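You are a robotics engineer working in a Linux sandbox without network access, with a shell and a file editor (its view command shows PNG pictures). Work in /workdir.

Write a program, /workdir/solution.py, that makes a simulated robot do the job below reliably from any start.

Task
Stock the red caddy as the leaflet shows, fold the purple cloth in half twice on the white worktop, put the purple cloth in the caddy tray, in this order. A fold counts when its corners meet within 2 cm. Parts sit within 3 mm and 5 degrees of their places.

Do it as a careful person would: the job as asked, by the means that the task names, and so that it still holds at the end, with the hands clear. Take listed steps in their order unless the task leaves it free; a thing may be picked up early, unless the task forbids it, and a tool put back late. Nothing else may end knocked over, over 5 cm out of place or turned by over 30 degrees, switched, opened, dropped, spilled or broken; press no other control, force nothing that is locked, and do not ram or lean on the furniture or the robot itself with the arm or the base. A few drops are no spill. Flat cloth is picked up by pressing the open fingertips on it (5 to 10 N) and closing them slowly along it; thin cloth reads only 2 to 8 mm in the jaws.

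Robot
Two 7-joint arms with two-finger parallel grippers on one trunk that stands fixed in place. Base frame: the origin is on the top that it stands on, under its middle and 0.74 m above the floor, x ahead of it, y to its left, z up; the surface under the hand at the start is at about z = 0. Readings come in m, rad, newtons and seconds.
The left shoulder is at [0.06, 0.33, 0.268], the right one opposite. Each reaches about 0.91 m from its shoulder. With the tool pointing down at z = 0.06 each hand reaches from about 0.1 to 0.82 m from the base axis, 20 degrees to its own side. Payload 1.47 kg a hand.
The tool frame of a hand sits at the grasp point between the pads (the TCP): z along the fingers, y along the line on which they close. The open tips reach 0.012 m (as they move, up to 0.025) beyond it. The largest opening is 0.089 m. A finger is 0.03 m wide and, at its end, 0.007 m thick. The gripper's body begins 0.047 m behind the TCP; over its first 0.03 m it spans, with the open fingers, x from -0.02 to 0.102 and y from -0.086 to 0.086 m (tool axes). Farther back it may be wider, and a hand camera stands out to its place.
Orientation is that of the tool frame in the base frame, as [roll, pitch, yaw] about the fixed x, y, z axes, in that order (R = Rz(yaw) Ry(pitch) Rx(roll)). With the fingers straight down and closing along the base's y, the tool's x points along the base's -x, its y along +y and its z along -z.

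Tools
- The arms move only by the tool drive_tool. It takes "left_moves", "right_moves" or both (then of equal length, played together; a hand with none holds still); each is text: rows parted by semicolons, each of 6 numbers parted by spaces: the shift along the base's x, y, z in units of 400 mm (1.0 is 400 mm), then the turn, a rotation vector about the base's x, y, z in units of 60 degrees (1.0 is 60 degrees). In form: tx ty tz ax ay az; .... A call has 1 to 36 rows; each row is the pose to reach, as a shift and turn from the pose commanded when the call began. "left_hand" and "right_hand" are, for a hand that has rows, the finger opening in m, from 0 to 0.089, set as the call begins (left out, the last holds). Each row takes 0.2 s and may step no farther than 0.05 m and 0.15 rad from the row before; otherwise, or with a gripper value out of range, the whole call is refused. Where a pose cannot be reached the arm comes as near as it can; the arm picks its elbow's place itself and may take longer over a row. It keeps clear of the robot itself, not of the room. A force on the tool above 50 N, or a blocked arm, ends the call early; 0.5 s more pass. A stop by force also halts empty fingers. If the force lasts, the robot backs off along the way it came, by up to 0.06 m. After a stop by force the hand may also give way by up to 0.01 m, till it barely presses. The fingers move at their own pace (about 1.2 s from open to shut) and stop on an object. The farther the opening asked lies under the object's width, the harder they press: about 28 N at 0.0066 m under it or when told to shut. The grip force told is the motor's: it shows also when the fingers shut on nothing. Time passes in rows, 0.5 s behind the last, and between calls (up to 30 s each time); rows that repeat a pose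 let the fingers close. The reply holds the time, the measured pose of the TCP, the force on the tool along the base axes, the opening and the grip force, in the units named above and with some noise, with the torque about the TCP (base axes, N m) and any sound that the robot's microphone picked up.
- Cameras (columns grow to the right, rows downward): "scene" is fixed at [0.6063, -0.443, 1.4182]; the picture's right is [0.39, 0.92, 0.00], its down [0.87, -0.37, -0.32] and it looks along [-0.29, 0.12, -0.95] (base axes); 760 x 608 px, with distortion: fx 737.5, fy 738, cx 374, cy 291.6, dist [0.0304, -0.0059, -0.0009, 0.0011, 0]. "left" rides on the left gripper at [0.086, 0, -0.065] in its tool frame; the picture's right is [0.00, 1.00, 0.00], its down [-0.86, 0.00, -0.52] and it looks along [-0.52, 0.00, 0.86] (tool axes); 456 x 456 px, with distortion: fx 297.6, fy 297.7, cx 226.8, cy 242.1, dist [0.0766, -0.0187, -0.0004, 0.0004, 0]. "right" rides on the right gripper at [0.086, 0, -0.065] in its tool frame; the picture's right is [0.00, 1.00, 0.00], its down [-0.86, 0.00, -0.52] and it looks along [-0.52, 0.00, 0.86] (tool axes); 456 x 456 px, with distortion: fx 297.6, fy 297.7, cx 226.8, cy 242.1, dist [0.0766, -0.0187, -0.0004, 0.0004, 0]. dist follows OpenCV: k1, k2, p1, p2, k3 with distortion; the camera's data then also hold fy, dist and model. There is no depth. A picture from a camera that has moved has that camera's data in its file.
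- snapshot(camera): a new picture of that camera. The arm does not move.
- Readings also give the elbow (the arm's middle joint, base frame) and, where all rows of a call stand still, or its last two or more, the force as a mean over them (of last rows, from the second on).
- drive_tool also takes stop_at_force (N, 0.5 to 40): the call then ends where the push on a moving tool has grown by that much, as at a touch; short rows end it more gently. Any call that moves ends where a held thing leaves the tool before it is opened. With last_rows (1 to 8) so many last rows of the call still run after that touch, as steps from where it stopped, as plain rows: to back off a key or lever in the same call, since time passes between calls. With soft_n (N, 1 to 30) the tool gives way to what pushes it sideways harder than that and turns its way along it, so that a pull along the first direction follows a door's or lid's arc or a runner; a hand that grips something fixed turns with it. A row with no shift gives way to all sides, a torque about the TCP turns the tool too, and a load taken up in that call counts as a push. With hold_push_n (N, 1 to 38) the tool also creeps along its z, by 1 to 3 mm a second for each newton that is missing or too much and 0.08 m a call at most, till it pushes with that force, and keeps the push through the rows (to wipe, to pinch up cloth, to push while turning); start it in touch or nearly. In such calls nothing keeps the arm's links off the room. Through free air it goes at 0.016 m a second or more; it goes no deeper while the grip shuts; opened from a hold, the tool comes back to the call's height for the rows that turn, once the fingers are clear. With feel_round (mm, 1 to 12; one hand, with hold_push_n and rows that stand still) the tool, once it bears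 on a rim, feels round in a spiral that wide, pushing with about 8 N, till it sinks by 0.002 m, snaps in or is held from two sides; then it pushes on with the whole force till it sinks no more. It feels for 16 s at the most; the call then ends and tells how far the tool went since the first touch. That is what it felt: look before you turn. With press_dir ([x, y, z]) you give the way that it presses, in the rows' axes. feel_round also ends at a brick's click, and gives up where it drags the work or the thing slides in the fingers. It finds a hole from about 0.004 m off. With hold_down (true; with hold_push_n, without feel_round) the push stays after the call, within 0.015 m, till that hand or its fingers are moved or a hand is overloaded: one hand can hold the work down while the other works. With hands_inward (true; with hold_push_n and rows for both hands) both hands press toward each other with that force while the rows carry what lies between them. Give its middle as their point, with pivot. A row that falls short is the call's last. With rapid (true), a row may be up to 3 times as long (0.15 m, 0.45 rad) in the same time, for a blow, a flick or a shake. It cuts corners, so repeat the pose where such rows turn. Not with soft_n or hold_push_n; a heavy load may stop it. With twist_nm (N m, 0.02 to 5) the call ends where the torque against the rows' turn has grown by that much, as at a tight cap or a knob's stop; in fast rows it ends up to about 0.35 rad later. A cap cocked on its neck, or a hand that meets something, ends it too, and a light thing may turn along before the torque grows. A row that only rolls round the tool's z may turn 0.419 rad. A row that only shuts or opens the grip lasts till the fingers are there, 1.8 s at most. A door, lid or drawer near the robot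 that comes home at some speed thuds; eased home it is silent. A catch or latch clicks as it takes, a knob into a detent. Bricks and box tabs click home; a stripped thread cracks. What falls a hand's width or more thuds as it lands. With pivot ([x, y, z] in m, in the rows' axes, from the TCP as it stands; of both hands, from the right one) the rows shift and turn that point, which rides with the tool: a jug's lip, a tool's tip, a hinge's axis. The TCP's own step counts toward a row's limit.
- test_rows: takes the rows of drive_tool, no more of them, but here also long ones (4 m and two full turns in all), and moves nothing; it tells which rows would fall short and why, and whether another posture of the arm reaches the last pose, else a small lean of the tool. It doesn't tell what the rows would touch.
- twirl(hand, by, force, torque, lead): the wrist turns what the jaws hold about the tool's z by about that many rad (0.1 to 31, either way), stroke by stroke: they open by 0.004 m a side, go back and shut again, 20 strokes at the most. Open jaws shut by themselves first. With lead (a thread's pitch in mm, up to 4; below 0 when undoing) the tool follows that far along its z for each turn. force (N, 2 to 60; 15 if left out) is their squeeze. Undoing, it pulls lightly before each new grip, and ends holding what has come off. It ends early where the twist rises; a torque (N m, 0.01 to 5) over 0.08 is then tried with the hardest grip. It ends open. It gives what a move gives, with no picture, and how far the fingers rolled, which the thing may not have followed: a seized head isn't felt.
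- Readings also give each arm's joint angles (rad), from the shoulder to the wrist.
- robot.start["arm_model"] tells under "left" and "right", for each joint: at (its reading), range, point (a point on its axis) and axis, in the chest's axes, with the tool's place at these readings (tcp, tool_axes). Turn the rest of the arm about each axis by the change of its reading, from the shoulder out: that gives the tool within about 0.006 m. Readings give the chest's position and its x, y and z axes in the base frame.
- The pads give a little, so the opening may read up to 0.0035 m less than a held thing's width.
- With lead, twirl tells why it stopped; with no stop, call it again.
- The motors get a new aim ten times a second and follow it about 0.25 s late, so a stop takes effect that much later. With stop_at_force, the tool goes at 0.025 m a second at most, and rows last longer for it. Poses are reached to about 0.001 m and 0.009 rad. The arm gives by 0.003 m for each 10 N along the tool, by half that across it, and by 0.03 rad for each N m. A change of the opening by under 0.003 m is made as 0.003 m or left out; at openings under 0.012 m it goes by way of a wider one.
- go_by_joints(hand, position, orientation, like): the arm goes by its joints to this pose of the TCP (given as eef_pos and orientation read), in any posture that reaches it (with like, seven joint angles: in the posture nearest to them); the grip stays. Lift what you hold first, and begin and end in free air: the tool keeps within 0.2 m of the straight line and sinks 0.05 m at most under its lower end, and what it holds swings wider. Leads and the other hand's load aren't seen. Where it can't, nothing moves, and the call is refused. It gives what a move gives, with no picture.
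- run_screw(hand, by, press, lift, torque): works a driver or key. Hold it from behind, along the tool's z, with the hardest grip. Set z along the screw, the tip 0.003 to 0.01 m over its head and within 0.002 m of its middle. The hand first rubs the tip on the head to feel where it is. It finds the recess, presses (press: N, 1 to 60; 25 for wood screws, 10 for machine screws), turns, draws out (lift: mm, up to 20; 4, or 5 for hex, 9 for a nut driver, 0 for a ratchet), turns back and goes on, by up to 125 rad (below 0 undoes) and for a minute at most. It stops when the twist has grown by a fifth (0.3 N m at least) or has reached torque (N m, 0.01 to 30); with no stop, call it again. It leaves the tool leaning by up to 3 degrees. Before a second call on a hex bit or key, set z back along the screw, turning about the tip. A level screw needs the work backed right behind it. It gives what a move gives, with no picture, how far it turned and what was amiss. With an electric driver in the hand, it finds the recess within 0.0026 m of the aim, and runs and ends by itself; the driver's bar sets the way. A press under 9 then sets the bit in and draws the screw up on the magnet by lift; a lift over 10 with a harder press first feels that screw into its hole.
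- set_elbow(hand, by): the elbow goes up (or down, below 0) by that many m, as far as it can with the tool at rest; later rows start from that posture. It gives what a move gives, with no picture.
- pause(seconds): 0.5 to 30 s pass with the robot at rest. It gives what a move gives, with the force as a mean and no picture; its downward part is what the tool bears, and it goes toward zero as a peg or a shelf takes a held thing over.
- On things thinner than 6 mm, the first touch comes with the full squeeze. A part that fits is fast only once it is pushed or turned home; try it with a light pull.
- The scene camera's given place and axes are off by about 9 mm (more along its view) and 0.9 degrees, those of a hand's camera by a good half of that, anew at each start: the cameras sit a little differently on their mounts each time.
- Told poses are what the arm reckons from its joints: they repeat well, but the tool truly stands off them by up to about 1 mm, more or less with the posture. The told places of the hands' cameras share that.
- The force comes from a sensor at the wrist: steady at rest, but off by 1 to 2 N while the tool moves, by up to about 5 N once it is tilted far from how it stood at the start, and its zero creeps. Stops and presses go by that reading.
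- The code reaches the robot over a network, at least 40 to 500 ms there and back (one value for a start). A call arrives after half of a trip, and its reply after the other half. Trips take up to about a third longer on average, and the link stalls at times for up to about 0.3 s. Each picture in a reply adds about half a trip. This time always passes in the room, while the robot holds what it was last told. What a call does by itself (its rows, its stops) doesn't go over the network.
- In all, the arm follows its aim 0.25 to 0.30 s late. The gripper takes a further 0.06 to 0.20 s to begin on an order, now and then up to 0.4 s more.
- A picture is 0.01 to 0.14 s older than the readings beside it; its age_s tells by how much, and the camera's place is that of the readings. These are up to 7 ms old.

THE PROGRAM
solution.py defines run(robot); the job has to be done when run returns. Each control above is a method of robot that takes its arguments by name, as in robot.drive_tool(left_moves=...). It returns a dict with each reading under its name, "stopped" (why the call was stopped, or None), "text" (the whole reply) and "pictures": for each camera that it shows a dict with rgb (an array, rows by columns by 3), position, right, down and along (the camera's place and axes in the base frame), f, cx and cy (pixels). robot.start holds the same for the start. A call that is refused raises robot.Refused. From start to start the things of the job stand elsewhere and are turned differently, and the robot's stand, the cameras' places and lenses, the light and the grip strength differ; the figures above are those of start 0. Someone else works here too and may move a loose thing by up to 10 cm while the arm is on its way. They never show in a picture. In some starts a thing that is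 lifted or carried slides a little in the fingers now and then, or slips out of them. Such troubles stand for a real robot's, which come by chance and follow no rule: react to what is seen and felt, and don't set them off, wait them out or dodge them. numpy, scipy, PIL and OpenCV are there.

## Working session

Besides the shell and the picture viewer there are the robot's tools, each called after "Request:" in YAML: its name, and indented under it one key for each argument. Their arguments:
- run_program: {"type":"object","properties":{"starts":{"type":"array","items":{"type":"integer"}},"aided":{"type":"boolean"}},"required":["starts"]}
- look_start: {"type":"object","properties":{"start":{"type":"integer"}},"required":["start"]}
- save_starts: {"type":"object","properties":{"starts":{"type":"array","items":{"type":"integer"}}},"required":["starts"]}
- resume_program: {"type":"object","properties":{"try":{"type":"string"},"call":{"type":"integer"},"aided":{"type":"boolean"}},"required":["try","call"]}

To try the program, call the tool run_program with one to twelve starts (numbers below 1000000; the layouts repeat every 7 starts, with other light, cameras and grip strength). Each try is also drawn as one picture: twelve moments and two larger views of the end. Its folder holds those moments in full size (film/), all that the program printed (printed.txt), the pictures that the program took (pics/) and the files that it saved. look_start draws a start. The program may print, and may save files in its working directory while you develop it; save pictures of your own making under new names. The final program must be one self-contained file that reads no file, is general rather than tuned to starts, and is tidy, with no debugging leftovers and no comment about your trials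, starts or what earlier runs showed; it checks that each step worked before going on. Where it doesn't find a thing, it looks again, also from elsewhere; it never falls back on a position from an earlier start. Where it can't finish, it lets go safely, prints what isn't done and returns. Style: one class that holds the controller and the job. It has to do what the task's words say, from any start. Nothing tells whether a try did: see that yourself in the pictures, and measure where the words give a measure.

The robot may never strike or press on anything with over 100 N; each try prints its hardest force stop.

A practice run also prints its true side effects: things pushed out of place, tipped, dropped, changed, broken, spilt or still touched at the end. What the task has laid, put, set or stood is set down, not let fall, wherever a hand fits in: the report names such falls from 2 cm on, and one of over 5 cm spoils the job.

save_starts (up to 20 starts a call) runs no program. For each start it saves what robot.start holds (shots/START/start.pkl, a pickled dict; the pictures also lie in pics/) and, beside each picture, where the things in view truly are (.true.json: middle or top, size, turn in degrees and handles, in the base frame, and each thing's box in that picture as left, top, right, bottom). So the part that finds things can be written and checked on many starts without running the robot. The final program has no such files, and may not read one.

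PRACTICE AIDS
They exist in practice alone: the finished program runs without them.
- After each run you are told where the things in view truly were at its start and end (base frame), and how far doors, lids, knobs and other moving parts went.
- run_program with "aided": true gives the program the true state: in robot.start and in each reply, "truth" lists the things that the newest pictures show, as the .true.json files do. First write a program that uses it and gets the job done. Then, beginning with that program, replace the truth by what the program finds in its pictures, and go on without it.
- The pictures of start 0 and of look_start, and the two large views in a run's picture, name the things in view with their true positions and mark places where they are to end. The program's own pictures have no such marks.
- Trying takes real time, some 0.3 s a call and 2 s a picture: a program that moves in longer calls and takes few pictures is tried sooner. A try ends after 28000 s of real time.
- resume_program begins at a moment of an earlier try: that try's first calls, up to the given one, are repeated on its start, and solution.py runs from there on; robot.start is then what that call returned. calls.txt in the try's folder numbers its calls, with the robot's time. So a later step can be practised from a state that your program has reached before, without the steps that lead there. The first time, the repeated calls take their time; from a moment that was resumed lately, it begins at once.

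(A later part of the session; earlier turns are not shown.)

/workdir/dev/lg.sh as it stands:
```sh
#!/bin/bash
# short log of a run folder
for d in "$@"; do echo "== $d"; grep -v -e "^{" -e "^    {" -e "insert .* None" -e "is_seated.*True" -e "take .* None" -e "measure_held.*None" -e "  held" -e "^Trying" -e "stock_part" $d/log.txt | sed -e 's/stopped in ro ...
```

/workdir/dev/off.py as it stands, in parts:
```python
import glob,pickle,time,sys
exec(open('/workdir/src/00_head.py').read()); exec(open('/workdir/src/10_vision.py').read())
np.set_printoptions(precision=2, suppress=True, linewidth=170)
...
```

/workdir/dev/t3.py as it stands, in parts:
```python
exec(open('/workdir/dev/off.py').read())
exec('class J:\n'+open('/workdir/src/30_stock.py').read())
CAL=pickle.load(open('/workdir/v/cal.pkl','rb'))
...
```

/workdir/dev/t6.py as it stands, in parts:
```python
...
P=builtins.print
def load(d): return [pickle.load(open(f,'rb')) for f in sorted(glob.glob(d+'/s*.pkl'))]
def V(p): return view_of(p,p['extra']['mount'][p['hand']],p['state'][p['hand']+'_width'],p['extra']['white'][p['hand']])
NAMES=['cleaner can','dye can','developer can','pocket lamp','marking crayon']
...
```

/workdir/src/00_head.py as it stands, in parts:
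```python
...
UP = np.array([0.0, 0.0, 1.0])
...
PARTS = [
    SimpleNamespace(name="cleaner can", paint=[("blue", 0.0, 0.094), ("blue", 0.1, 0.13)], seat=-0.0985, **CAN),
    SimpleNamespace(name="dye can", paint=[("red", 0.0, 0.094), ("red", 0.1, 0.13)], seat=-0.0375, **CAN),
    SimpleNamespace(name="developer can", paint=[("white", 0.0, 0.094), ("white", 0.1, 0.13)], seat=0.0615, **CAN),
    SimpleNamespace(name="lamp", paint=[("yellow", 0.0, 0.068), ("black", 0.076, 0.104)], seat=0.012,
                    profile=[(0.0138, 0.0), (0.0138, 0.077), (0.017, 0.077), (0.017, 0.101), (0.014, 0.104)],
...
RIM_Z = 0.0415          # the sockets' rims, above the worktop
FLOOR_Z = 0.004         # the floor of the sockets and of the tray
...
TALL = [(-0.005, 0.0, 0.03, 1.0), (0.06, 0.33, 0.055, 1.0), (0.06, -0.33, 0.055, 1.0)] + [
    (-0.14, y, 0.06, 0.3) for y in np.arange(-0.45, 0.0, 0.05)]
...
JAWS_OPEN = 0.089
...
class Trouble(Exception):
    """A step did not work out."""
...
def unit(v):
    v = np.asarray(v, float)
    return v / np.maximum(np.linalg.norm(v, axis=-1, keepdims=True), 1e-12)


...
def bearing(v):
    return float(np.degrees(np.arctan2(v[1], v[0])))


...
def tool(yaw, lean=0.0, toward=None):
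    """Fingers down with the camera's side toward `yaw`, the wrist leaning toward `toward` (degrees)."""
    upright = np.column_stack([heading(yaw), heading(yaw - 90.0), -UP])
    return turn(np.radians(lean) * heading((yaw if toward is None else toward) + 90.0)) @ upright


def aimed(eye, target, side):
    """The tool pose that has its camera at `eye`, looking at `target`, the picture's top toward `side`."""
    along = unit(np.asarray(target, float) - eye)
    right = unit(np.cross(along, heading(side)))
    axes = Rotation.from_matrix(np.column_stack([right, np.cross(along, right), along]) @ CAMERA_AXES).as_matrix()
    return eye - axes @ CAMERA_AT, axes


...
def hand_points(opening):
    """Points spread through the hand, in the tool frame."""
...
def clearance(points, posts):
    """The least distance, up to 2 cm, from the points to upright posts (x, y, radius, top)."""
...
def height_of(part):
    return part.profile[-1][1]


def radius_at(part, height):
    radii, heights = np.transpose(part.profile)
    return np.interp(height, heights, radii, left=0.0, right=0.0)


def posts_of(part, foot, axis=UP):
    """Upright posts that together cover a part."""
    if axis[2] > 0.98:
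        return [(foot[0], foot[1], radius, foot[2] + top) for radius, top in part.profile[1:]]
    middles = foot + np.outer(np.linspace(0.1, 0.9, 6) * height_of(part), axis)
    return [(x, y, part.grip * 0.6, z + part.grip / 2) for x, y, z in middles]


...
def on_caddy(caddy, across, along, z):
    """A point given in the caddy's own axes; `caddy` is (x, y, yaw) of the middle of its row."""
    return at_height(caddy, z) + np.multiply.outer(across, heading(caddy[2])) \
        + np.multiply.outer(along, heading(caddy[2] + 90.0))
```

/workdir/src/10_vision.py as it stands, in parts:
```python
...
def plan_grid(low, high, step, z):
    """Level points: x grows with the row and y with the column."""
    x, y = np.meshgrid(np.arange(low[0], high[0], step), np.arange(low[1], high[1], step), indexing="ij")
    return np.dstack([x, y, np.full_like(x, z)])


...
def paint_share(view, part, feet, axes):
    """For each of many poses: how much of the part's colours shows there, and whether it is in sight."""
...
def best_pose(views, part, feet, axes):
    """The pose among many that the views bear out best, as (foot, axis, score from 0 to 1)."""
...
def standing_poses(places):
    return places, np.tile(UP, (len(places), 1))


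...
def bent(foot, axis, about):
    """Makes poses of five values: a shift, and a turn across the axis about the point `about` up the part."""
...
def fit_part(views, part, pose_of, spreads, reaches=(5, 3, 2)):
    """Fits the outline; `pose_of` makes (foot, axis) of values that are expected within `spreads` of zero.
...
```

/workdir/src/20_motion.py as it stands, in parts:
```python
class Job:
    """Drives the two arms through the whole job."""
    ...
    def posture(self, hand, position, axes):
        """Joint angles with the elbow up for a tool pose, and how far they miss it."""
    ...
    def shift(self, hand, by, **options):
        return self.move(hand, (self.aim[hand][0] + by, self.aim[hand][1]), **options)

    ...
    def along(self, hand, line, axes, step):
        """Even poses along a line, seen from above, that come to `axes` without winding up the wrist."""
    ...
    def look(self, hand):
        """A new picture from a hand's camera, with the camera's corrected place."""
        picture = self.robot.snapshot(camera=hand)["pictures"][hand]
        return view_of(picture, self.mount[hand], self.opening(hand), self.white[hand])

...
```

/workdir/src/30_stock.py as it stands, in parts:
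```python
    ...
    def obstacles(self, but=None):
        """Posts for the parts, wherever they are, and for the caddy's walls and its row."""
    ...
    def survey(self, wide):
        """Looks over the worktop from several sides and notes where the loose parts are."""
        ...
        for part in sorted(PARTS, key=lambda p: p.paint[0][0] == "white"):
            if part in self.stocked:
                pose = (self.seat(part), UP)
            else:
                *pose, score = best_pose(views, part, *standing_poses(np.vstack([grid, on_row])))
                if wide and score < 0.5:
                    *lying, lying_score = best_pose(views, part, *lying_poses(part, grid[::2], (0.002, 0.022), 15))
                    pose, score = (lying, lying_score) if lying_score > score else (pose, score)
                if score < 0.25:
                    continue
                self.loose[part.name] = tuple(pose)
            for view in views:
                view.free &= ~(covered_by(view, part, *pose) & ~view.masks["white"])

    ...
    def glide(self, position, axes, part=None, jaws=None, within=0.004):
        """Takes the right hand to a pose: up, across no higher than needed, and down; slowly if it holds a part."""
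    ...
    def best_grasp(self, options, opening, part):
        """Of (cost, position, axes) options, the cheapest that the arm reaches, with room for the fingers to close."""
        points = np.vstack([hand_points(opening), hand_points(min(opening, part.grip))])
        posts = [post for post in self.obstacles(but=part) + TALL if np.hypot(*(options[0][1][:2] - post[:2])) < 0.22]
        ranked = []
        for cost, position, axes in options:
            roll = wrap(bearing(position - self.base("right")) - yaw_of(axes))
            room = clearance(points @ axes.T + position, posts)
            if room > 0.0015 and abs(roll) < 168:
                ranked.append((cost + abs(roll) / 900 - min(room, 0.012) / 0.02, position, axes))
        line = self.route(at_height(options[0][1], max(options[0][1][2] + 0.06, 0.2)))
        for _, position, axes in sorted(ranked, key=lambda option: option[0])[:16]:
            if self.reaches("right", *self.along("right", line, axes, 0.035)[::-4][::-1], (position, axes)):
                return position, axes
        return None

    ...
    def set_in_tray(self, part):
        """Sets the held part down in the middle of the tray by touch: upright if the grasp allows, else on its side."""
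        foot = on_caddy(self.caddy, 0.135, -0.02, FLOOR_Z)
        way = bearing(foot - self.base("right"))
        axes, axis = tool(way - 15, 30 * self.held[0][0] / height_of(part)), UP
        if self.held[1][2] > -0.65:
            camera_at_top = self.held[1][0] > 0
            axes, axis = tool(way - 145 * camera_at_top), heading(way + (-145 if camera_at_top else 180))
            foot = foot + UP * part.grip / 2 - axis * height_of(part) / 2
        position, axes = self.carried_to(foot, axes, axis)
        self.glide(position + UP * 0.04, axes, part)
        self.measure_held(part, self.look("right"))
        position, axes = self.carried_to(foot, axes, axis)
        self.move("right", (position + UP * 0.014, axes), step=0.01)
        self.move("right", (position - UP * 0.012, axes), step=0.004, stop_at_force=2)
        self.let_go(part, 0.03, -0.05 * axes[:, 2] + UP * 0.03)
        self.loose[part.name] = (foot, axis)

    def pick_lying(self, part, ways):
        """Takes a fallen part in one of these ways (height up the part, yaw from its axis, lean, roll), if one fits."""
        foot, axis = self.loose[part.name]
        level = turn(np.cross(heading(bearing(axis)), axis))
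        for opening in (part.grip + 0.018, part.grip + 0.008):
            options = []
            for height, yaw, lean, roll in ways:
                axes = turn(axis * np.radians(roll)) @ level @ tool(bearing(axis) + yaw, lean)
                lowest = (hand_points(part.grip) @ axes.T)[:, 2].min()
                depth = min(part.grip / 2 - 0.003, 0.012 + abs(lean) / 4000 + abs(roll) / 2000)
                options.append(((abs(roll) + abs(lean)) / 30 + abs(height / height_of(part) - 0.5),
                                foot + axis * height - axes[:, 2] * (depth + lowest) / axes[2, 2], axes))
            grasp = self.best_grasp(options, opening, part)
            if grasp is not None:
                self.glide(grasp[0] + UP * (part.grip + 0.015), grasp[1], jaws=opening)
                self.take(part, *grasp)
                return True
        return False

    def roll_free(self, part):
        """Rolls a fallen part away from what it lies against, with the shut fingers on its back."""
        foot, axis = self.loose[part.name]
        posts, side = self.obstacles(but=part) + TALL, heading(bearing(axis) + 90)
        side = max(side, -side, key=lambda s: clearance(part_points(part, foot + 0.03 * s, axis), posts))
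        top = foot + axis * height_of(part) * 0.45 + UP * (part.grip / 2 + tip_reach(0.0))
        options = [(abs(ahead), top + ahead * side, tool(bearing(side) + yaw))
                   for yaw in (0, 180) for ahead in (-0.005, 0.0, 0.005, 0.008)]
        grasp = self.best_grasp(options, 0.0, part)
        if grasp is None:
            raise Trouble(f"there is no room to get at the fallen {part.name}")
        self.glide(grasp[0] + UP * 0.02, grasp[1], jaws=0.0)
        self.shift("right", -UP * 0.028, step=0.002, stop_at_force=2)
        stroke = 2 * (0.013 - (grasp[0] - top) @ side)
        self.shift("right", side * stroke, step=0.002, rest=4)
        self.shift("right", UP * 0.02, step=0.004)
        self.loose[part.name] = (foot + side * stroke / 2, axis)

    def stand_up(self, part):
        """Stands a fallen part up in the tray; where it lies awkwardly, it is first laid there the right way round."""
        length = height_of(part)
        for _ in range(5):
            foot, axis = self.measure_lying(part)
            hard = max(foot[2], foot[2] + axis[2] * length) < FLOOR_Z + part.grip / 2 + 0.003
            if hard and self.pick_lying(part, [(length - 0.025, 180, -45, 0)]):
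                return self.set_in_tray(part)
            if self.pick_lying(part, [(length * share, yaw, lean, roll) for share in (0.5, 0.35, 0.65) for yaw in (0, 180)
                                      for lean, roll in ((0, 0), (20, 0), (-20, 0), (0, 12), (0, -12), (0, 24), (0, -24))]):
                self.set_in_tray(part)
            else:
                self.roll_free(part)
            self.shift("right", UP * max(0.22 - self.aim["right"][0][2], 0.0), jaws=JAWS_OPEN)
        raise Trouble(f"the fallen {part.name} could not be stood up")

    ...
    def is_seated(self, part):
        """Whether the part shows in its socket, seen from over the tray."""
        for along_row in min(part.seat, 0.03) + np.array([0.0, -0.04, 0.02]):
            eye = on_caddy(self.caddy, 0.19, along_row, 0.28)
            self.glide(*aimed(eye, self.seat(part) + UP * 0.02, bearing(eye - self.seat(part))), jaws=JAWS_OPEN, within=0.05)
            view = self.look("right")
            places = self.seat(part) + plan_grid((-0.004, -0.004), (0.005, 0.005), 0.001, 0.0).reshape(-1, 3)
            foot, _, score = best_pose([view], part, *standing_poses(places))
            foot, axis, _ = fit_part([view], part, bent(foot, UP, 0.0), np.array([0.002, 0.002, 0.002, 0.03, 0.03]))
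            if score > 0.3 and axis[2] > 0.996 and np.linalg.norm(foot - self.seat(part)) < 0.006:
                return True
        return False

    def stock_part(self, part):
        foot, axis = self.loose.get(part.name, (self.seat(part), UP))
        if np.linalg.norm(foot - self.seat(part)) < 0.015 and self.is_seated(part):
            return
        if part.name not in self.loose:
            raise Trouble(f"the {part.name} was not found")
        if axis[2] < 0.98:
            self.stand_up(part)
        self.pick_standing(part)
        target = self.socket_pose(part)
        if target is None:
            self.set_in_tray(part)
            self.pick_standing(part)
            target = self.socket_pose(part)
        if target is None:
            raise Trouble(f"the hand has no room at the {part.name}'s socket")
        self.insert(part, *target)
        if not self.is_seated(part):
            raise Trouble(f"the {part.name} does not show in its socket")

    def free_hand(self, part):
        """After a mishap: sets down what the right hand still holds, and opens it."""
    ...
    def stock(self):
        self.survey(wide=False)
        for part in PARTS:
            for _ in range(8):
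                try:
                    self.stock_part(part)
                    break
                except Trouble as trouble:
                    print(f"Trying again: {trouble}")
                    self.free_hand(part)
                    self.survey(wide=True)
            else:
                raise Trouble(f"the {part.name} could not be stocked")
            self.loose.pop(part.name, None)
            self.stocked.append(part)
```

Request:
run_program:
  starts: [21,27,28,29,32,34]
  aided: true

```text
start 21: the program ran to its end; ended at 669 s after 407 calls; force stops 0; side effects: none; picture: runs/015_start21/film.png
truly, at the start (base frame, m): cleaner can middle [0.195, -0.527, 0.067], turned 83.0 degrees; dye can middle [0.066, -0.681, 0.067], turned 103.0 degrees; developer can middle [0.158, -0.412, 0.067], turned 142.0 degrees; pocket lamp middle [0.324, -0.622, 0.052], turned 75.0 degrees; marking crayon middle [0.267, -0.491, 0.043], turned 96.0 degrees; purple cloth middle [0.227, -0.266, 0.019], its own corners [[0.198, -0.319, 0.001], [0.143, -0.22, 0.001], [0.334, -0.243, 0.001], [0.223, -0.389, 0.002]], 28% lying open; white worktop top [0.044, -0.24, 0.0], turned 90.0 degrees; caddy tray top [0.255, 0.095, 0.004], turned 90.0 degrees; clipboard middle [-0.148, -0.73, 0.009], turned 94.0 degrees; red caddy middle [0.217, 0.095, 0.021], turned 90.0 degrees
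truly, at the end (base frame, m): cleaner can middle [0.108, -0.002, 0.071], turned 112.0 degrees; dye can middle [0.108, 0.057, 0.071], turned -84.0 degrees; developer can middle [0.108, 0.157, 0.071], turned 161.0 degrees; pocket lamp middle [0.108, 0.108, 0.056], turned -154.0 degrees; marking crayon middle [0.107, 0.205, 0.047], turned 55.0 degrees; purple cloth middle [0.227, -0.266, 0.019], its own corners [[0.198, -0.319, 0.001], [0.143, -0.22, 0.001], [0.334, -0.243, 0.001], [0.223, -0.389, 0.002]], 28% lying open; white worktop top [0.044, -0.24, 0.0], turned 90.0 degrees; caddy tray top [0.255, 0.095, 0.004], turned 90.0 degrees; clipboard middle [-0.148, -0.73, 0.009], turned 94.0 degrees; leaflet middle [-0.211, 1.09, 0.133], turned 90.0 degrees

start 27: the program ran to its end; ended at 368 s after 217 calls; force stops 0; side effects: none; picture: runs/015_start27/film.png
truly, at the start (base frame, m): cleaner can middle [0.228, -0.463, 0.067], turned 131.0 degrees; dye can middle [0.075, -0.676, 0.067], turned 136.0 degrees; developer can middle [0.033, -0.518, 0.067], turned 167.0 degrees; pocket lamp middle [0.115, -0.518, 0.052], turned 96.0 degrees; marking crayon middle [0.355, -0.521, 0.043], turned 116.0 degrees; purple cloth middle [0.227, -0.266, 0.019], its own corners [[0.198, -0.319, 0.001], [0.143, -0.22, 0.001], [0.334, -0.242, 0.001], [0.223, -0.389, 0.002]], 28% lying open; white worktop top [0.044, -0.24, 0.0], turned 90.0 degrees; caddy tray top [0.254, 0.095, 0.004], turned 90.0 degrees; clipboard middle [-0.148, -0.73, 0.009], turned 94.0 degrees; red caddy middle [0.217, 0.095, 0.021], turned 90.0 degrees
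truly, at the end (base frame, m): cleaner can middle [0.107, -0.003, 0.071], turned -172.0 degrees; dye can middle [0.108, 0.057, 0.071], turned -52.0 degrees; developer can middle [0.033, -0.518, 0.067], turned 167.0 degrees; pocket lamp middle [0.115, -0.518, 0.052], turned 96.0 degrees; marking crayon middle [0.355, -0.521, 0.043], turned 116.0 degrees; purple cloth middle [0.227, -0.266, 0.019], its own corners [[0.198, -0.319, 0.001], [0.143, -0.22, 0.001], [0.334, -0.242, 0.001], [0.223, -0.389, 0.002]], 28% lying open; white worktop top [0.044, -0.24, 0.0], turned 90.0 degrees; caddy tray top [0.254, 0.095, 0.004], turned 90.0 degrees; clipboard middle [-0.148, -0.73, 0.009], turned 94.0 degrees

start 28: the program ran to its end; ended at 649 s after 350 calls; force stops 0; side effects: none; picture: runs/015_start28/film.png
truly, at the start (base frame, m): cleaner can middle [0.195, -0.527, 0.067], turned 83.0 degrees; dye can middle [0.066, -0.681, 0.067], turned 103.0 degrees; developer can middle [0.158, -0.412, 0.067], turned 142.0 degrees; pocket lamp middle [0.325, -0.622, 0.052], turned 75.0 degrees; marking crayon middle [0.267, -0.491, 0.043], turned 96.0 degrees; purple cloth middle [0.227, -0.266, 0.019], its own corners [[0.198, -0.319, 0.001], [0.143, -0.22, 0.001], [0.334, -0.242, 0.001], [0.223, -0.389, 0.002]], 28% lying open; white worktop top [0.044, -0.24, 0.0], turned 90.0 degrees; caddy tray top [0.254, 0.095, 0.004], turned 90.0 degrees; clipboard middle [-0.148, -0.73, 0.009], turned 94.0 degrees; red caddy middle [0.217, 0.095, 0.021], turned 90.0 degrees
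truly, at the end (base frame, m): cleaner can middle [0.107, -0.002, 0.071], turned 156.0 degrees; dye can middle [0.108, 0.057, 0.071], turned 97.0 degrees; developer can middle [0.108, 0.156, 0.071], turned -118.0 degrees; pocket lamp middle [0.107, 0.108, 0.056], turned -139.0 degrees; marking crayon middle [0.109, 0.205, 0.047], turned 45.0 degrees; purple cloth middle [0.227, -0.266, 0.019], its own corners [[0.198, -0.319, 0.001], [0.143, -0.22, 0.001], [0.334, -0.242, 0.001], [0.224, -0.39, 0.002]], 28% lying open; white worktop top [0.044, -0.24, 0.0], turned 90.0 degrees; caddy tray top [0.255, 0.095, 0.004], turned 90.0 degrees; leaflet middle [-0.212, 1.09, 0.133], turned 90.0 degrees

start 29: the program ran to its end; ended at 379 s after 188 calls; force stops 0; side effects: none; picture: runs/015_start29/film.png
truly, at the start (base frame, m): cleaner can middle [0.162, -0.429, 0.067], turned 122.0 degrees; dye can middle [0.072, -0.643, 0.067], turned 143.0 degrees; developer can middle [-0.009, -0.491, 0.067], turned 146.0 degrees; pocket lamp middle [0.207, -0.605, 0.052], turned 119.0 degrees; marking crayon middle [0.259, -0.405, 0.043], turned 79.0 degrees; purple cloth middle [0.227, -0.266, 0.019], its own corners [[0.198, -0.319, 0.001], [0.143, -0.22, 0.001], [0.334, -0.243, 0.001], [0.223, -0.389, 0.002]], 28% lying open; white worktop top [0.044, -0.24, 0.0], turned 90.0 degrees; caddy tray top [0.255, 0.095, 0.004], turned 90.0 degrees; red caddy middle [0.217, 0.095, 0.021], turned 90.0 degrees; clipboard middle [-0.148, -0.73, 0.009], turned 94.0 degrees
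truly, at the end (base frame, m): cleaner can middle [0.107, -0.002, 0.071], turned 178.0 degrees; dye can middle [0.108, 0.058, 0.071], turned -45.0 degrees; developer can middle [0.108, 0.156, 0.071], turned 106.0 degrees; pocket lamp middle [0.107, 0.108, 0.056], turned -88.0 degrees; marking crayon middle [0.108, 0.204, 0.047], turned 24.0 degrees; purple cloth middle [0.224, -0.265, 0.015], its own corners [[0.182, -0.325, 0.001], [0.146, -0.248, 0.001], [0.333, -0.234, 0.001], [0.223, -0.389, 0.002]], 29% lying open; white worktop top [0.044, -0.24, 0.0], turned 90.0 degrees; caddy tray top [0.255, 0.095, 0.004], turned 90.0 degrees

start 32: the program ran to its end; ended at 766 s after 364 calls; force stops 0; side effects: none; picture: runs/015_start32/film.png
truly, at the start (base frame, m): cleaner can middle [0.342, -0.459, 0.067], turned 99.0 degrees; dye can middle [0.081, -0.7, 0.067], turned 114.0 degrees; developer can middle [0.011, -0.541, 0.067], turned 148.0 degrees; pocket lamp middle [0.145, -0.571, 0.052], turned 84.0 degrees; marking crayon middle [0.195, -0.607, 0.043], turned 69.0 degrees; purple cloth middle [0.227, -0.266, 0.019], its own corners [[0.198, -0.319, 0.001], [0.143, -0.22, 0.001], [0.334, -0.242, 0.001], [0.223, -0.389, 0.002]], 28% lying open; white worktop top [0.044, -0.24, 0.0], turned 90.0 degrees; caddy tray top [0.254, 0.095, 0.004], turned 90.0 degrees; clipboard middle [-0.148, -0.73, 0.009], turned 94.0 degrees; red caddy middle [0.217, 0.095, 0.021], turned 90.0 degrees
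truly, at the end (base frame, m): cleaner can middle [0.109, -0.003, 0.071], turned -109.0 degrees; dye can middle [0.108, 0.058, 0.071], turned -76.0 degrees; developer can middle [0.109, 0.156, 0.071], turned -32.0 degrees; pocket lamp middle [0.107, 0.108, 0.056], turned -119.0 degrees; marking crayon middle [0.195, -0.607, 0.043], turned 69.0 degrees; purple cloth middle [0.227, -0.266, 0.019], its own corners [[0.198, -0.319, 0.001], [0.143, -0.22, 0.001], [0.334, -0.242, 0.001], [0.223, -0.389, 0.002]], 28% lying open; white worktop top [0.044, -0.24, 0.0], turned 90.0 degrees; caddy tray top [0.255, 0.095, 0.004], turned 90.0 degrees; clipboard middle [-0.148, -0.73, 0.009], turned 94.0 degrees

start 34: the program ran to its end; ended at 729 s after 339 calls; force stops 0; side effects: none; picture: runs/015_start34/film.png
truly, at the start (base frame, m): cleaner can middle [0.228, -0.463, 0.067], turned 131.0 degrees; dye can middle [0.075, -0.676, 0.067], turned 136.0 degrees; developer can middle [0.033, -0.518, 0.067], turned 167.0 degrees; pocket lamp middle [0.115, -0.518, 0.052], turned 96.0 degrees; marking crayon middle [0.355, -0.521, 0.043], turned 116.0 degrees; purple cloth middle [0.227, -0.266, 0.019], its own corners [[0.198, -0.319, 0.001], [0.143, -0.22, 0.001], [0.334, -0.242, 0.001], [0.223, -0.389, 0.002]], 28% lying open; white worktop top [0.044, -0.24, 0.0], turned 90.0 degrees; caddy tray top [0.254, 0.095, 0.004], turned 90.0 degrees; red caddy middle [0.217, 0.095, 0.021], turned 90.0 degrees; clipboard middle [-0.148, -0.73, 0.009], turned 94.0 degrees
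truly, at the end (base frame, m): cleaner can middle [0.108, -0.003, 0.071], turned 71.0 degrees; dye can middle [0.108, 0.057, 0.071], turned -53.0 degrees; developer can middle [0.109, 0.157, 0.071], turned -24.0 degrees; pocket lamp middle [0.108, 0.107, 0.056], turned -32.0 degrees; marking crayon middle [0.107, 0.204, 0.047], turned 67.0 degrees; purple cloth middle [0.228, -0.273, 0.015], its own corners [[0.193, -0.323, 0.001], [0.133, -0.245, 0.002], [0.338, -0.238, 0.001], [0.234, -0.403, 0.002]], 29% lying open; white worktop top [0.044, -0.24, 0.0], turned 90.0 degrees; caddy tray top [0.255, 0.095, 0.004], turned 90.0 degrees
```

```bash
cd /workdir; N=30 W=130 dev/lg.sh runs/015_start* | grep -v -e free_hand -e "survey" -e "test drop"
```

```text
== runs/015_start21
TEST DROP cleaner can [ 0.2163 -0.1035  0.192 ]
TEST DROP developer can [0.2047 0.122  0.1717]
[234 s36] measure_lying developer can -> ([0.2382 0.0981 0.03  ], [ 0.7639 -0.6454  0.    ])
[234 s36] pick_lying developer can -> False
[248 s36] pick_lying developer can -> True
[258 s37] set_in_tray developer can -> None
[265 s40] measure_lying developer can -> ([0.2715 0.1364 0.03  ], [-0.4079 -0.913   0.    ])
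[279 s40] pick_lying developer can -> True
[290 s41] set_in_tray developer can -> None
[393 s52] is_seated crayon -> False
[428 s63] is_seated crayon -> False
[462 s74] is_seated crayon -> False
[501 s85] is_seated crayon -> False
[536 s96] is_seated crayon -> False
== runs/015_start27
[109 s16] is_seated dye can -> False
GAVE UP the dye can could not be stocked
== runs/015_start28
TEST DROP dye can [ 0.2663 -0.3615  0.192 ]
[127 s24] measure_lying dye can -> ([ 0.2931 -0.4082  0.026 ], [-0.5532 -0.8331  0.    ])
[127 s24] pick_lying dye can -> False
[141 s24] pick_lying dye can -> True
[159 s25] set_in_tray dye can -> None
[166 s28] measure_lying dye can -> ([0.2706 0.1385 0.03  ], [-0.4105 -0.9118  0.    ])
[166 s28] pick_lying dye can -> False
[184 s28] pick_lying dye can -> True
[192 s29] set_in_tray dye can -> None
[199 s32] measure_lying dye can -> ([0.2716 0.1378 0.03  ], [-0.4138 -0.9104  0.    ])
[199 s32] pick_lying dye can -> False
[216 s32] pick_lying dye can -> True
[224 s33] set_in_tray dye can -> None
[231 s36] measure_lying dye can -> ([0.2722 0.1379 0.03  ], [-0.4143 -0.9101  0.    ])
[231 s36] pick_lying dye can -> False
[248 s36] pick_lying dye can -> True
[256 s37] set_in_tray dye can -> None
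[263 s40] measure_lying dye can -> ([0.2716 0.138  0.03  ], [-0.4103 -0.912   0.    ])
[263 s40] pick_lying dye can -> False
[281 s40] pick_lying dye can -> True
[288 s41] set_in_tray dye can -> None
[327 s52] measure_lying dye can -> ([0.2716 0.1377 0.03  ], [-0.4119 -0.9112  0.    ])
[327 s52] pick_lying dye can -> False
[344 s52] pick_lying dye can -> True
== runs/015_start29
TEST DROP developer can [ 0.2355 -0.2192  0.1919]
[194 s27] measure_lying developer can -> ([ 0.2499 -0.2177  0.0267], [ 0.5134  0.8582 -0.0055])
[214 s27] pick_lying developer can -> True
[232 s28] set_in_tray developer can -> None
TEST DROP lamp [ 0.2184 -0.0901  0.1565]
real 449.62068033218384
== runs/015_start32
TEST DROP cleaner can [ 0.1884 -0.008   0.1746]
[98 s20] measure_lying cleaner can -> ([ 0.1843 -0.0042  0.03  ], [-0.0039  1.      0.    ])
[98 s20] pick_lying cleaner can -> False
[98 s20] pick_lying cleaner can -> False
[119 s20] roll_free cleaner can -> None
[126 s23] measure_lying cleaner can -> ([ 0.1843 -0.0039  0.03  ], [-0.0018  1.      0.    ])
[126 s23] pick_lying cleaner can -> False
[126 s23] pick_lying cleaner can -> False
[149 s23] roll_free cleaner can -> None
[156 s26] measure_lying cleaner can -> ([ 0.1848 -0.0034  0.03  ], [-0.0045  1.     -0.    ])
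[156 s26] pick_lying cleaner can -> False
[156 s26] pick_lying cleaner can -> False
[178 s26] roll_free cleaner can -> None
[186 s29] measure_lying cleaner can -> ([ 0.1845 -0.0033  0.03  ], [-0.0023  1.      0.    ])
[186 s29] pick_lying cleaner can -> False
[186 s29] pick_lying cleaner can -> False
[208 s29] roll_free cleaner can -> None
[215 s32] measure_lying cleaner can -> ([ 0.1845 -0.0032  0.03  ], [-0.002  1.     0.   ])
[215 s32] pick_lying cleaner can -> False
[215 s32] pick_lying cleaner can -> False
[236 s32] roll_free cleaner can -> None
[277 s43] measure_lying cleaner can -> ([ 0.1847 -0.0031  0.03  ], [-0.0031  1.      0.    ])
[277 s43] pick_lying cleaner can -> False
[277 s43] pick_lying cleaner can -> False
== runs/015_start34
TEST DROP cleaner can [ 0.2106 -0.1512  0.192 ]
[102 s20] measure_lying cleaner can -> ([ 0.232  -0.1943  0.026 ], [ 0.2623 -0.9649  0.0145])
[119 s20] pick_lying cleaner can -> True
[134 s21] set_in_tray cleaner can -> None
  [255.9] insert drive_tool right [0.1082 0.1585 0.1907] w 0.0641  SHORT 
  [257.7] is_seated drive_tool right [0.1082 0.1582 0.1899] w 0.0887  SHORT 
[258] is_seated TROUBLE the right hand could not get to its place
  REFUSED go_by_joints it found no way there; nothing moved
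  REFUSED go_by_joints it found no way there; nothing moved
[313 s40] measure_lying developer can -> ([-0.0155 -0.7427  0.026 ], [-0.0277 -0.9996  0.    ])
[313 s40] pick_lying developer can -> False
[332] take TROUBLE the developer can was not between the fingers
[332] pick_lying TROUBLE the developer can was not between the fingers
TEST DROP lamp [ 0.2306 -0.2108  0.1769]
[466 s61] measure_lying lamp -> ([ 0.2239 -0.1996  0.017 ], [-0.7038  0.7104  0.    ])
[466 s61] pick_lying lamp -> False
[480 s61] pick_lying lamp -> True
[498 s62] set_in_tray lamp -> None
```

```bash
cd /workdir && cut -c1-150 runs/015_start27/log.txt | sed -n 8,24p; cat > dev/t7.py <<'E'
exec(open('/workdir/dev/t6.py').read().split('for d,i,k')[0])
ims=[]
for d,i,k in (('015_start27',14,1),('015_start27',15,1),('015_start27',16,1),('015_start21',50,4),('015_start21',51,4),('015_start21',52,4)):
    p=pickle.load(open('runs/%s/s%03d_right.pkl'%(d,i),'rb')); view=V(p); part=PARTS[k]; seat=on_caddy(p['extra']['caddy'],0,part.seat,FLOOR_Z)
    places = seat + plan_grid((-0.004, -0.004), (0.005, 0.005), 0.001, 0.0).reshape(-1, 3)
    foot, _, score = best_pose([view], part, *standing_poses(places)); ps=paint_share(view,part,foot[None],UP[None])
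    foot, axis, sh = fit_part([view], part, bent(foot, UP, 0.0), np.array([0.002, 0.002, 0.002, 0.03, 0.03]))
    P(d,i,p['tag'],score,ps,(foot-seat)*1000,axis,sh); ims.append(np.array(p['rgb']))
cv2.imwrite('v/a.png',np.vstack([np.hstack(ims[:3]),np.hstack(ims[3:])])[...,::-1])
E
python3 dev/t7.py
```

```text
[92 s13] measure_held dye can view -> None
[100 s13] insert dye can -> None
[109 s16] is_seated dye can -> False
Trying again: the dye can does not show in its socket
[114 s16] free_hand dye can -> None
[133 s24] survey  -> None
    {'dye can': '([ 0.014 -0.057  0.   ], [0. 0. 1.])', 'lamp': '([ 0.114 -0.517  0.   ], [0. 0. 1.])', 'crayon': '([ 0.354 -0.521  0.   ], [0. 0. 1.]
Trying again: there is no room to take the dye can
[146 s24] free_hand dye can -> None
[167 s32] survey  -> None
    {'dye can': '([ 0.014 -0.057  0.   ], [0. 0. 1.])', 'lamp': '([ 0.114 -0.517  0.   ], [0. 0. 1.])', 'crayon': '([ 0.354 -0.521  0.   ], [0. 0. 1.]
Trying again: there is no room to take the dye can
[179 s32] free_hand dye can -> None
[200 s40] survey  -> None
    {'dye can': '([ 0.01  -0.057  0.   ], [0. 0. 1.])', 'lamp': '([ 0.114 -0.517  0.   ], [0. 0. 1.])', 'crayon': '([ 0.354 -0.521  0.   ], [0. 0. 1.]
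Trying again: there is no room to take the dye can
[212 s40] free_hand dye can -> None
015_start27 14 is_seated 0.5593065619468689 (array([0.9]), array([ True])) [-9.8378  0.1051  1.1309] [ 0.0978 -0.0069  0.9952] 0.8775510204081632
015_start27 15 is_seated 0.5891773581504822 (array([0.9]), array([ True])) [-6.9755  1.1097  0.8927] [ 0.0702 -0.0158  0.9974] 0.82
015_start27 16 is_seated 0.5853301048278808 (array([0.9]), array([ True])) [-10.9423  -0.7391   0.6861] [0.1014 0.0023 0.9948] 0.8367346938775511
015_start21 50 is_seated 0.28075867891311646 (array([0.6667]), array([ True])) [ 6.5236 -6.5072  5.9794] [-0.0114  0.0483  0.9988] 0.7261904761904762
015_start21 51 is_seated 0.3052559494972229 (array([0.6667]), array([ True])) [ 7.4192 -4.6332  8.1367] [ 0.0021 -0.0145  0.9999] 0.6547619047619048
015_start21 52 is_seated 0.26955121755599976 (array([0.6667]), array([ True])) [ 9.7097 -8.4389 11.2705] [0.0161 0.0588 0.9981] 0.6585365853658537
```

View /workdir/v/a.png

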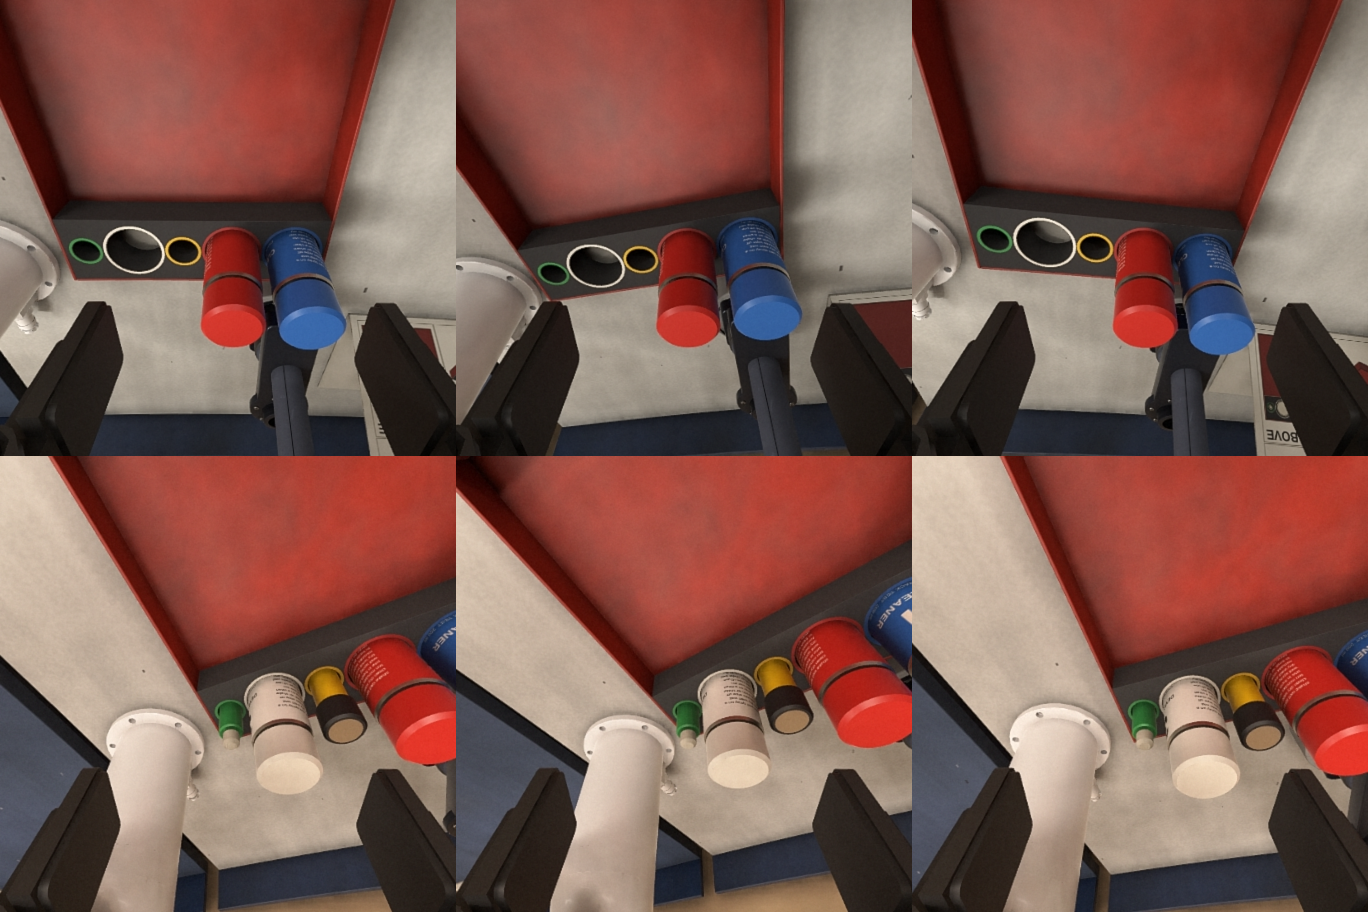

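```bash
cd /workdir && python3 - <<'E'
s=open('src/00_head.py').read()
s=s.replace('''def posts_of(part''','''def above_rim(part):
    """What shows of a seated part, as a part of its own that stands on the rim."""
    cut = RIM_Z - FLOOR_Z
    return SimpleNamespace(
        profile=[(radius_at(part, cut), 0.0)] + [(radius, z - cut) for radius, z in part.profile if z > cut],
        lines=[(radius, z - cut) for radius, z in part.lines],
        paint=[(colour, max(low - cut, 0.0), high - cut) for colour, low, high in part.paint])


def posts_of(part''')
open('src/00_head.py','w').write(s)
s=open('src/30_stock.py').read()
a=s.index('''        for along_row in min(part.seat, 0.03)'''); b=s.index("    def stock_part")
s=s[:a]+'''        places = np.vstack([self.seat(part) + plan_grid((-0.003, -0.003), (0.0035, 0.0035), 0.001, rise).reshape(-1, 3)
                            for rise in RIM_Z - FLOOR_Z + np.arange(0.0, 0.045, 0.002)])
        for along_row in min(part.seat, 0.03) + np.array([0.0, -0.05]):
            eye = on_caddy(self.caddy, 0.19, along_row, 0.28)
            self.glide(*aimed(eye, self.seat(part) + UP * 0.02, bearing(eye - self.seat(part))), jaws=JAWS_OPEN, within=0.05)
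            foot, _, score = best_pose([self.look("right")], above_rim(part), *standing_poses(places))
            if score > 0.45 and foot[2] < RIM_Z + 0.007:
                return True
        return False

'''+s[b:]
s=s.replace('''        foot, axis = self.loose.get(part.name, (self.seat(part), UP))
        if np.linalg.norm(foot - self.seat(part)) < 0.015 and self.is_seated(part):
            return
        if part.name not in self.loose:
            raise Trouble(f"the {part.name} was not found")
        if axis[2] < 0.98:''','''        if part.name not in self.loose:
            raise Trouble(f"the {part.name} was not found")
        if self.loose[part.name][1][2] < 0.98:''')
s=s.replace('''                    self.free_hand(part)
                    self.survey(wide=True)''','''                    self.free_hand(part)
                    if self.is_seated(part):
                        break
                    self.survey(wide=True)''')
s=s.replace("        if score < 0.25:\n            raise Trouble(f\"the fallen","        if score < 0.45:\n            raise Trouble(f\"the fallen")
s=s.replace('''self.along("right", line, axes, 0.035)[::-4][::-1], (position, axes)):''','''self.along("right", line, axes, 0.035)[::-4][::-1], (position, axes), (line[-1], axes)):''')
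s=s.replace('''        self.shift("right", side * stroke, step=0.002, rest=4)''','''        self.shift("right", np.zeros(3), hold_push_n=4, rest=3)
        self.shift("right", side * stroke, step=0.002, hold_push_n=4, rest=4)''')
open('src/30_stock.py','w').write(s)
E
./mk.sh src/00_head.py src/10_vision.py src/20_motion.py src/30_stock.py dev/model.py dev/dbg.py dev/e10.py
cat > dev/t7.py <<'E'
exec(open('/workdir/dev/t6.py').read().split('for d,i,k')[0])
res={}
for d in sorted(glob.glob('runs/015*')):
  for p in load(d):
    if p['tag']!='is_seated': continue
    view=V(p); T={t['name']:t for t in p['truth']}
    for k,part in enumerate(PARTS):
        seat=on_caddy(p['extra']['caddy'],0,part.seat,FLOOR_Z)
        places = np.vstack([seat + plan_grid((-0.003, -0.003), (0.0035, 0.0035), 0.001, rise).reshape(-1, 3) for rise in RIM_Z - FLOOR_Z + np.arange(0.0, 0.045, 0.002)])
        if not paint_share(view,above_rim(part),(seat+UP*0.0375)[None],UP[None])[1][0]: continue
        foot,_,sc=best_pose([view],above_rim(part),*standing_poses(places))
        true=NAMES[k] in T and np.linalg.norm(np.array(T[NAMES[k]]['centre'])[:2]-seat[:2])<0.01
        res.setdefault((part.name,bool(true)),[]).append((sc,foot[2]-RIM_Z))
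for k,v in sorted(res.items()): v=np.array(v); P(k,len(v),'score',np.percentile(v[:,0],[0,10,50,100]).round(2),'dz',np.percentile(v[:,1],[0,50,100]).round(3))
# why no 45 degree grasp
st=pickle.load(open('shots/0/start.pkl','rb'))
class R: start=st
j=Job(R()); j.caddy=np.array([0.107,0.095,0.]); j.stocked=PARTS[:1]; part=PARTS[1]
foot,axis=np.array([0.2716,0.138,0.03]),unit([-0.41,-0.912,0])
axes=tool(bearing(axis)+180,-45); lowest=(hand_points(part.grip)@axes.T)[:,2].min(); depth=min(0.023,0.012+45/4000)
pos=foot+axis*0.109-axes[:,2]*(depth+lowest)/axes[2,2]; P(pos,lowest,clearance(hand_points(0.07)@axes.T+pos,j.obstacles()+TALL),j.posture('right',pos,axes))
E
python3 dev/t7.py
```

```text
('cleaner can', True) 29 score [0.71 0.76 0.81 0.88] dz [0.    0.    0.004]
('crayon', False) 28 score [0.   0.   0.   0.18] dz [0.    0.    0.004]
('crayon', True) 37 score [0.49 0.5  0.57 0.72] dz [0.    0.002 0.004]
('developer can', False) 19 score [0.13 0.14 0.18 0.33] dz [0.    0.002 0.008]
('developer can', True) 47 score [0.77 0.78 0.81 0.91] dz [0.    0.    0.004]
('dye can', False) 7 score [0. 0. 0. 0.] dz [0. 0. 0.]
('dye can', True) 60 score [0.73 0.83 0.85 0.9 ] dz [0.    0.    0.002]
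('lamp', False) 25 score [0.   0.   0.   0.18] dz [0. 0. 0.]
('lamp', True) 42 score [0.75 0.77 0.79 0.81] dz [0.    0.004 0.006]
[0.2255 0.0356 0.0333] -0.026320592406772484 -0.00036923342490349656 (array([ 1.1433,  0.4716, -0.    ,  2.9123, -0.0042, -1.0276, -0.0013]), 5.320404945841041e-06)
```

```bash
cd /workdir && python3 - <<'E'
s=open('src/30_stock.py').read()
s=s.replace("if score > 0.45 and foot[2] < RIM_Z + 0.007:","if score > 0.4 and foot[2] < RIM_Z + 0.009:")
s=s.replace("if self.held[1][2] > -0.65:","if self.held[1][2] > -0.5:")
s=s.replace("foot = foot + UP * part.grip / 2 - axis * height_of(part) / 2","foot = on_caddy(self.caddy, 0.16, 0.02, FLOOR_Z + part.grip / 2) - axis * height_of(part) / 2")
s=s.replace("[(length - 0.025, 180, -45, 0)]","[(length - 0.025, 180, lean, 0) for lean in (-45, -38)]")
s=s.replace("options.append(((abs(roll) + abs(lean)) / 30 + abs(height / height_of(part) - 0.5),","options.append((len(options) / 60,")
s=s.replace('''[(length * share, yaw, lean, roll) for share in (0.5, 0.35, 0.65) for yaw in (0, 180)
                                      for lean, roll in ((0, 0), (20, 0), (-20, 0), (0, 12), (0, -12), (0, 24), (0, -24))]):''','''[(length * share, yaw, lean, roll)
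                                      for lean, roll in ((0, 0), (0, 12), (0, -12), (20, 0), (-20, 0), (0, 24), (0, -24))
                                      for share in (0.5, 0.35, 0.65) for yaw in (180, 0)]):''')
s=s.replace('"""Takes a fallen part in one of these ways (height up the part, yaw from its axis, lean, roll), if one fits."""','"""Takes a fallen part in an early one of these ways (height up it, yaw from its axis, lean, roll) that fits."""')
open('src/30_stock.py','w').write(s)
E
./mk.sh src/00_head.py src/10_vision.py src/20_motion.py src/30_stock.py dev/model.py dev/dbg.py dev/e10.py
```

```text
(no output)
```

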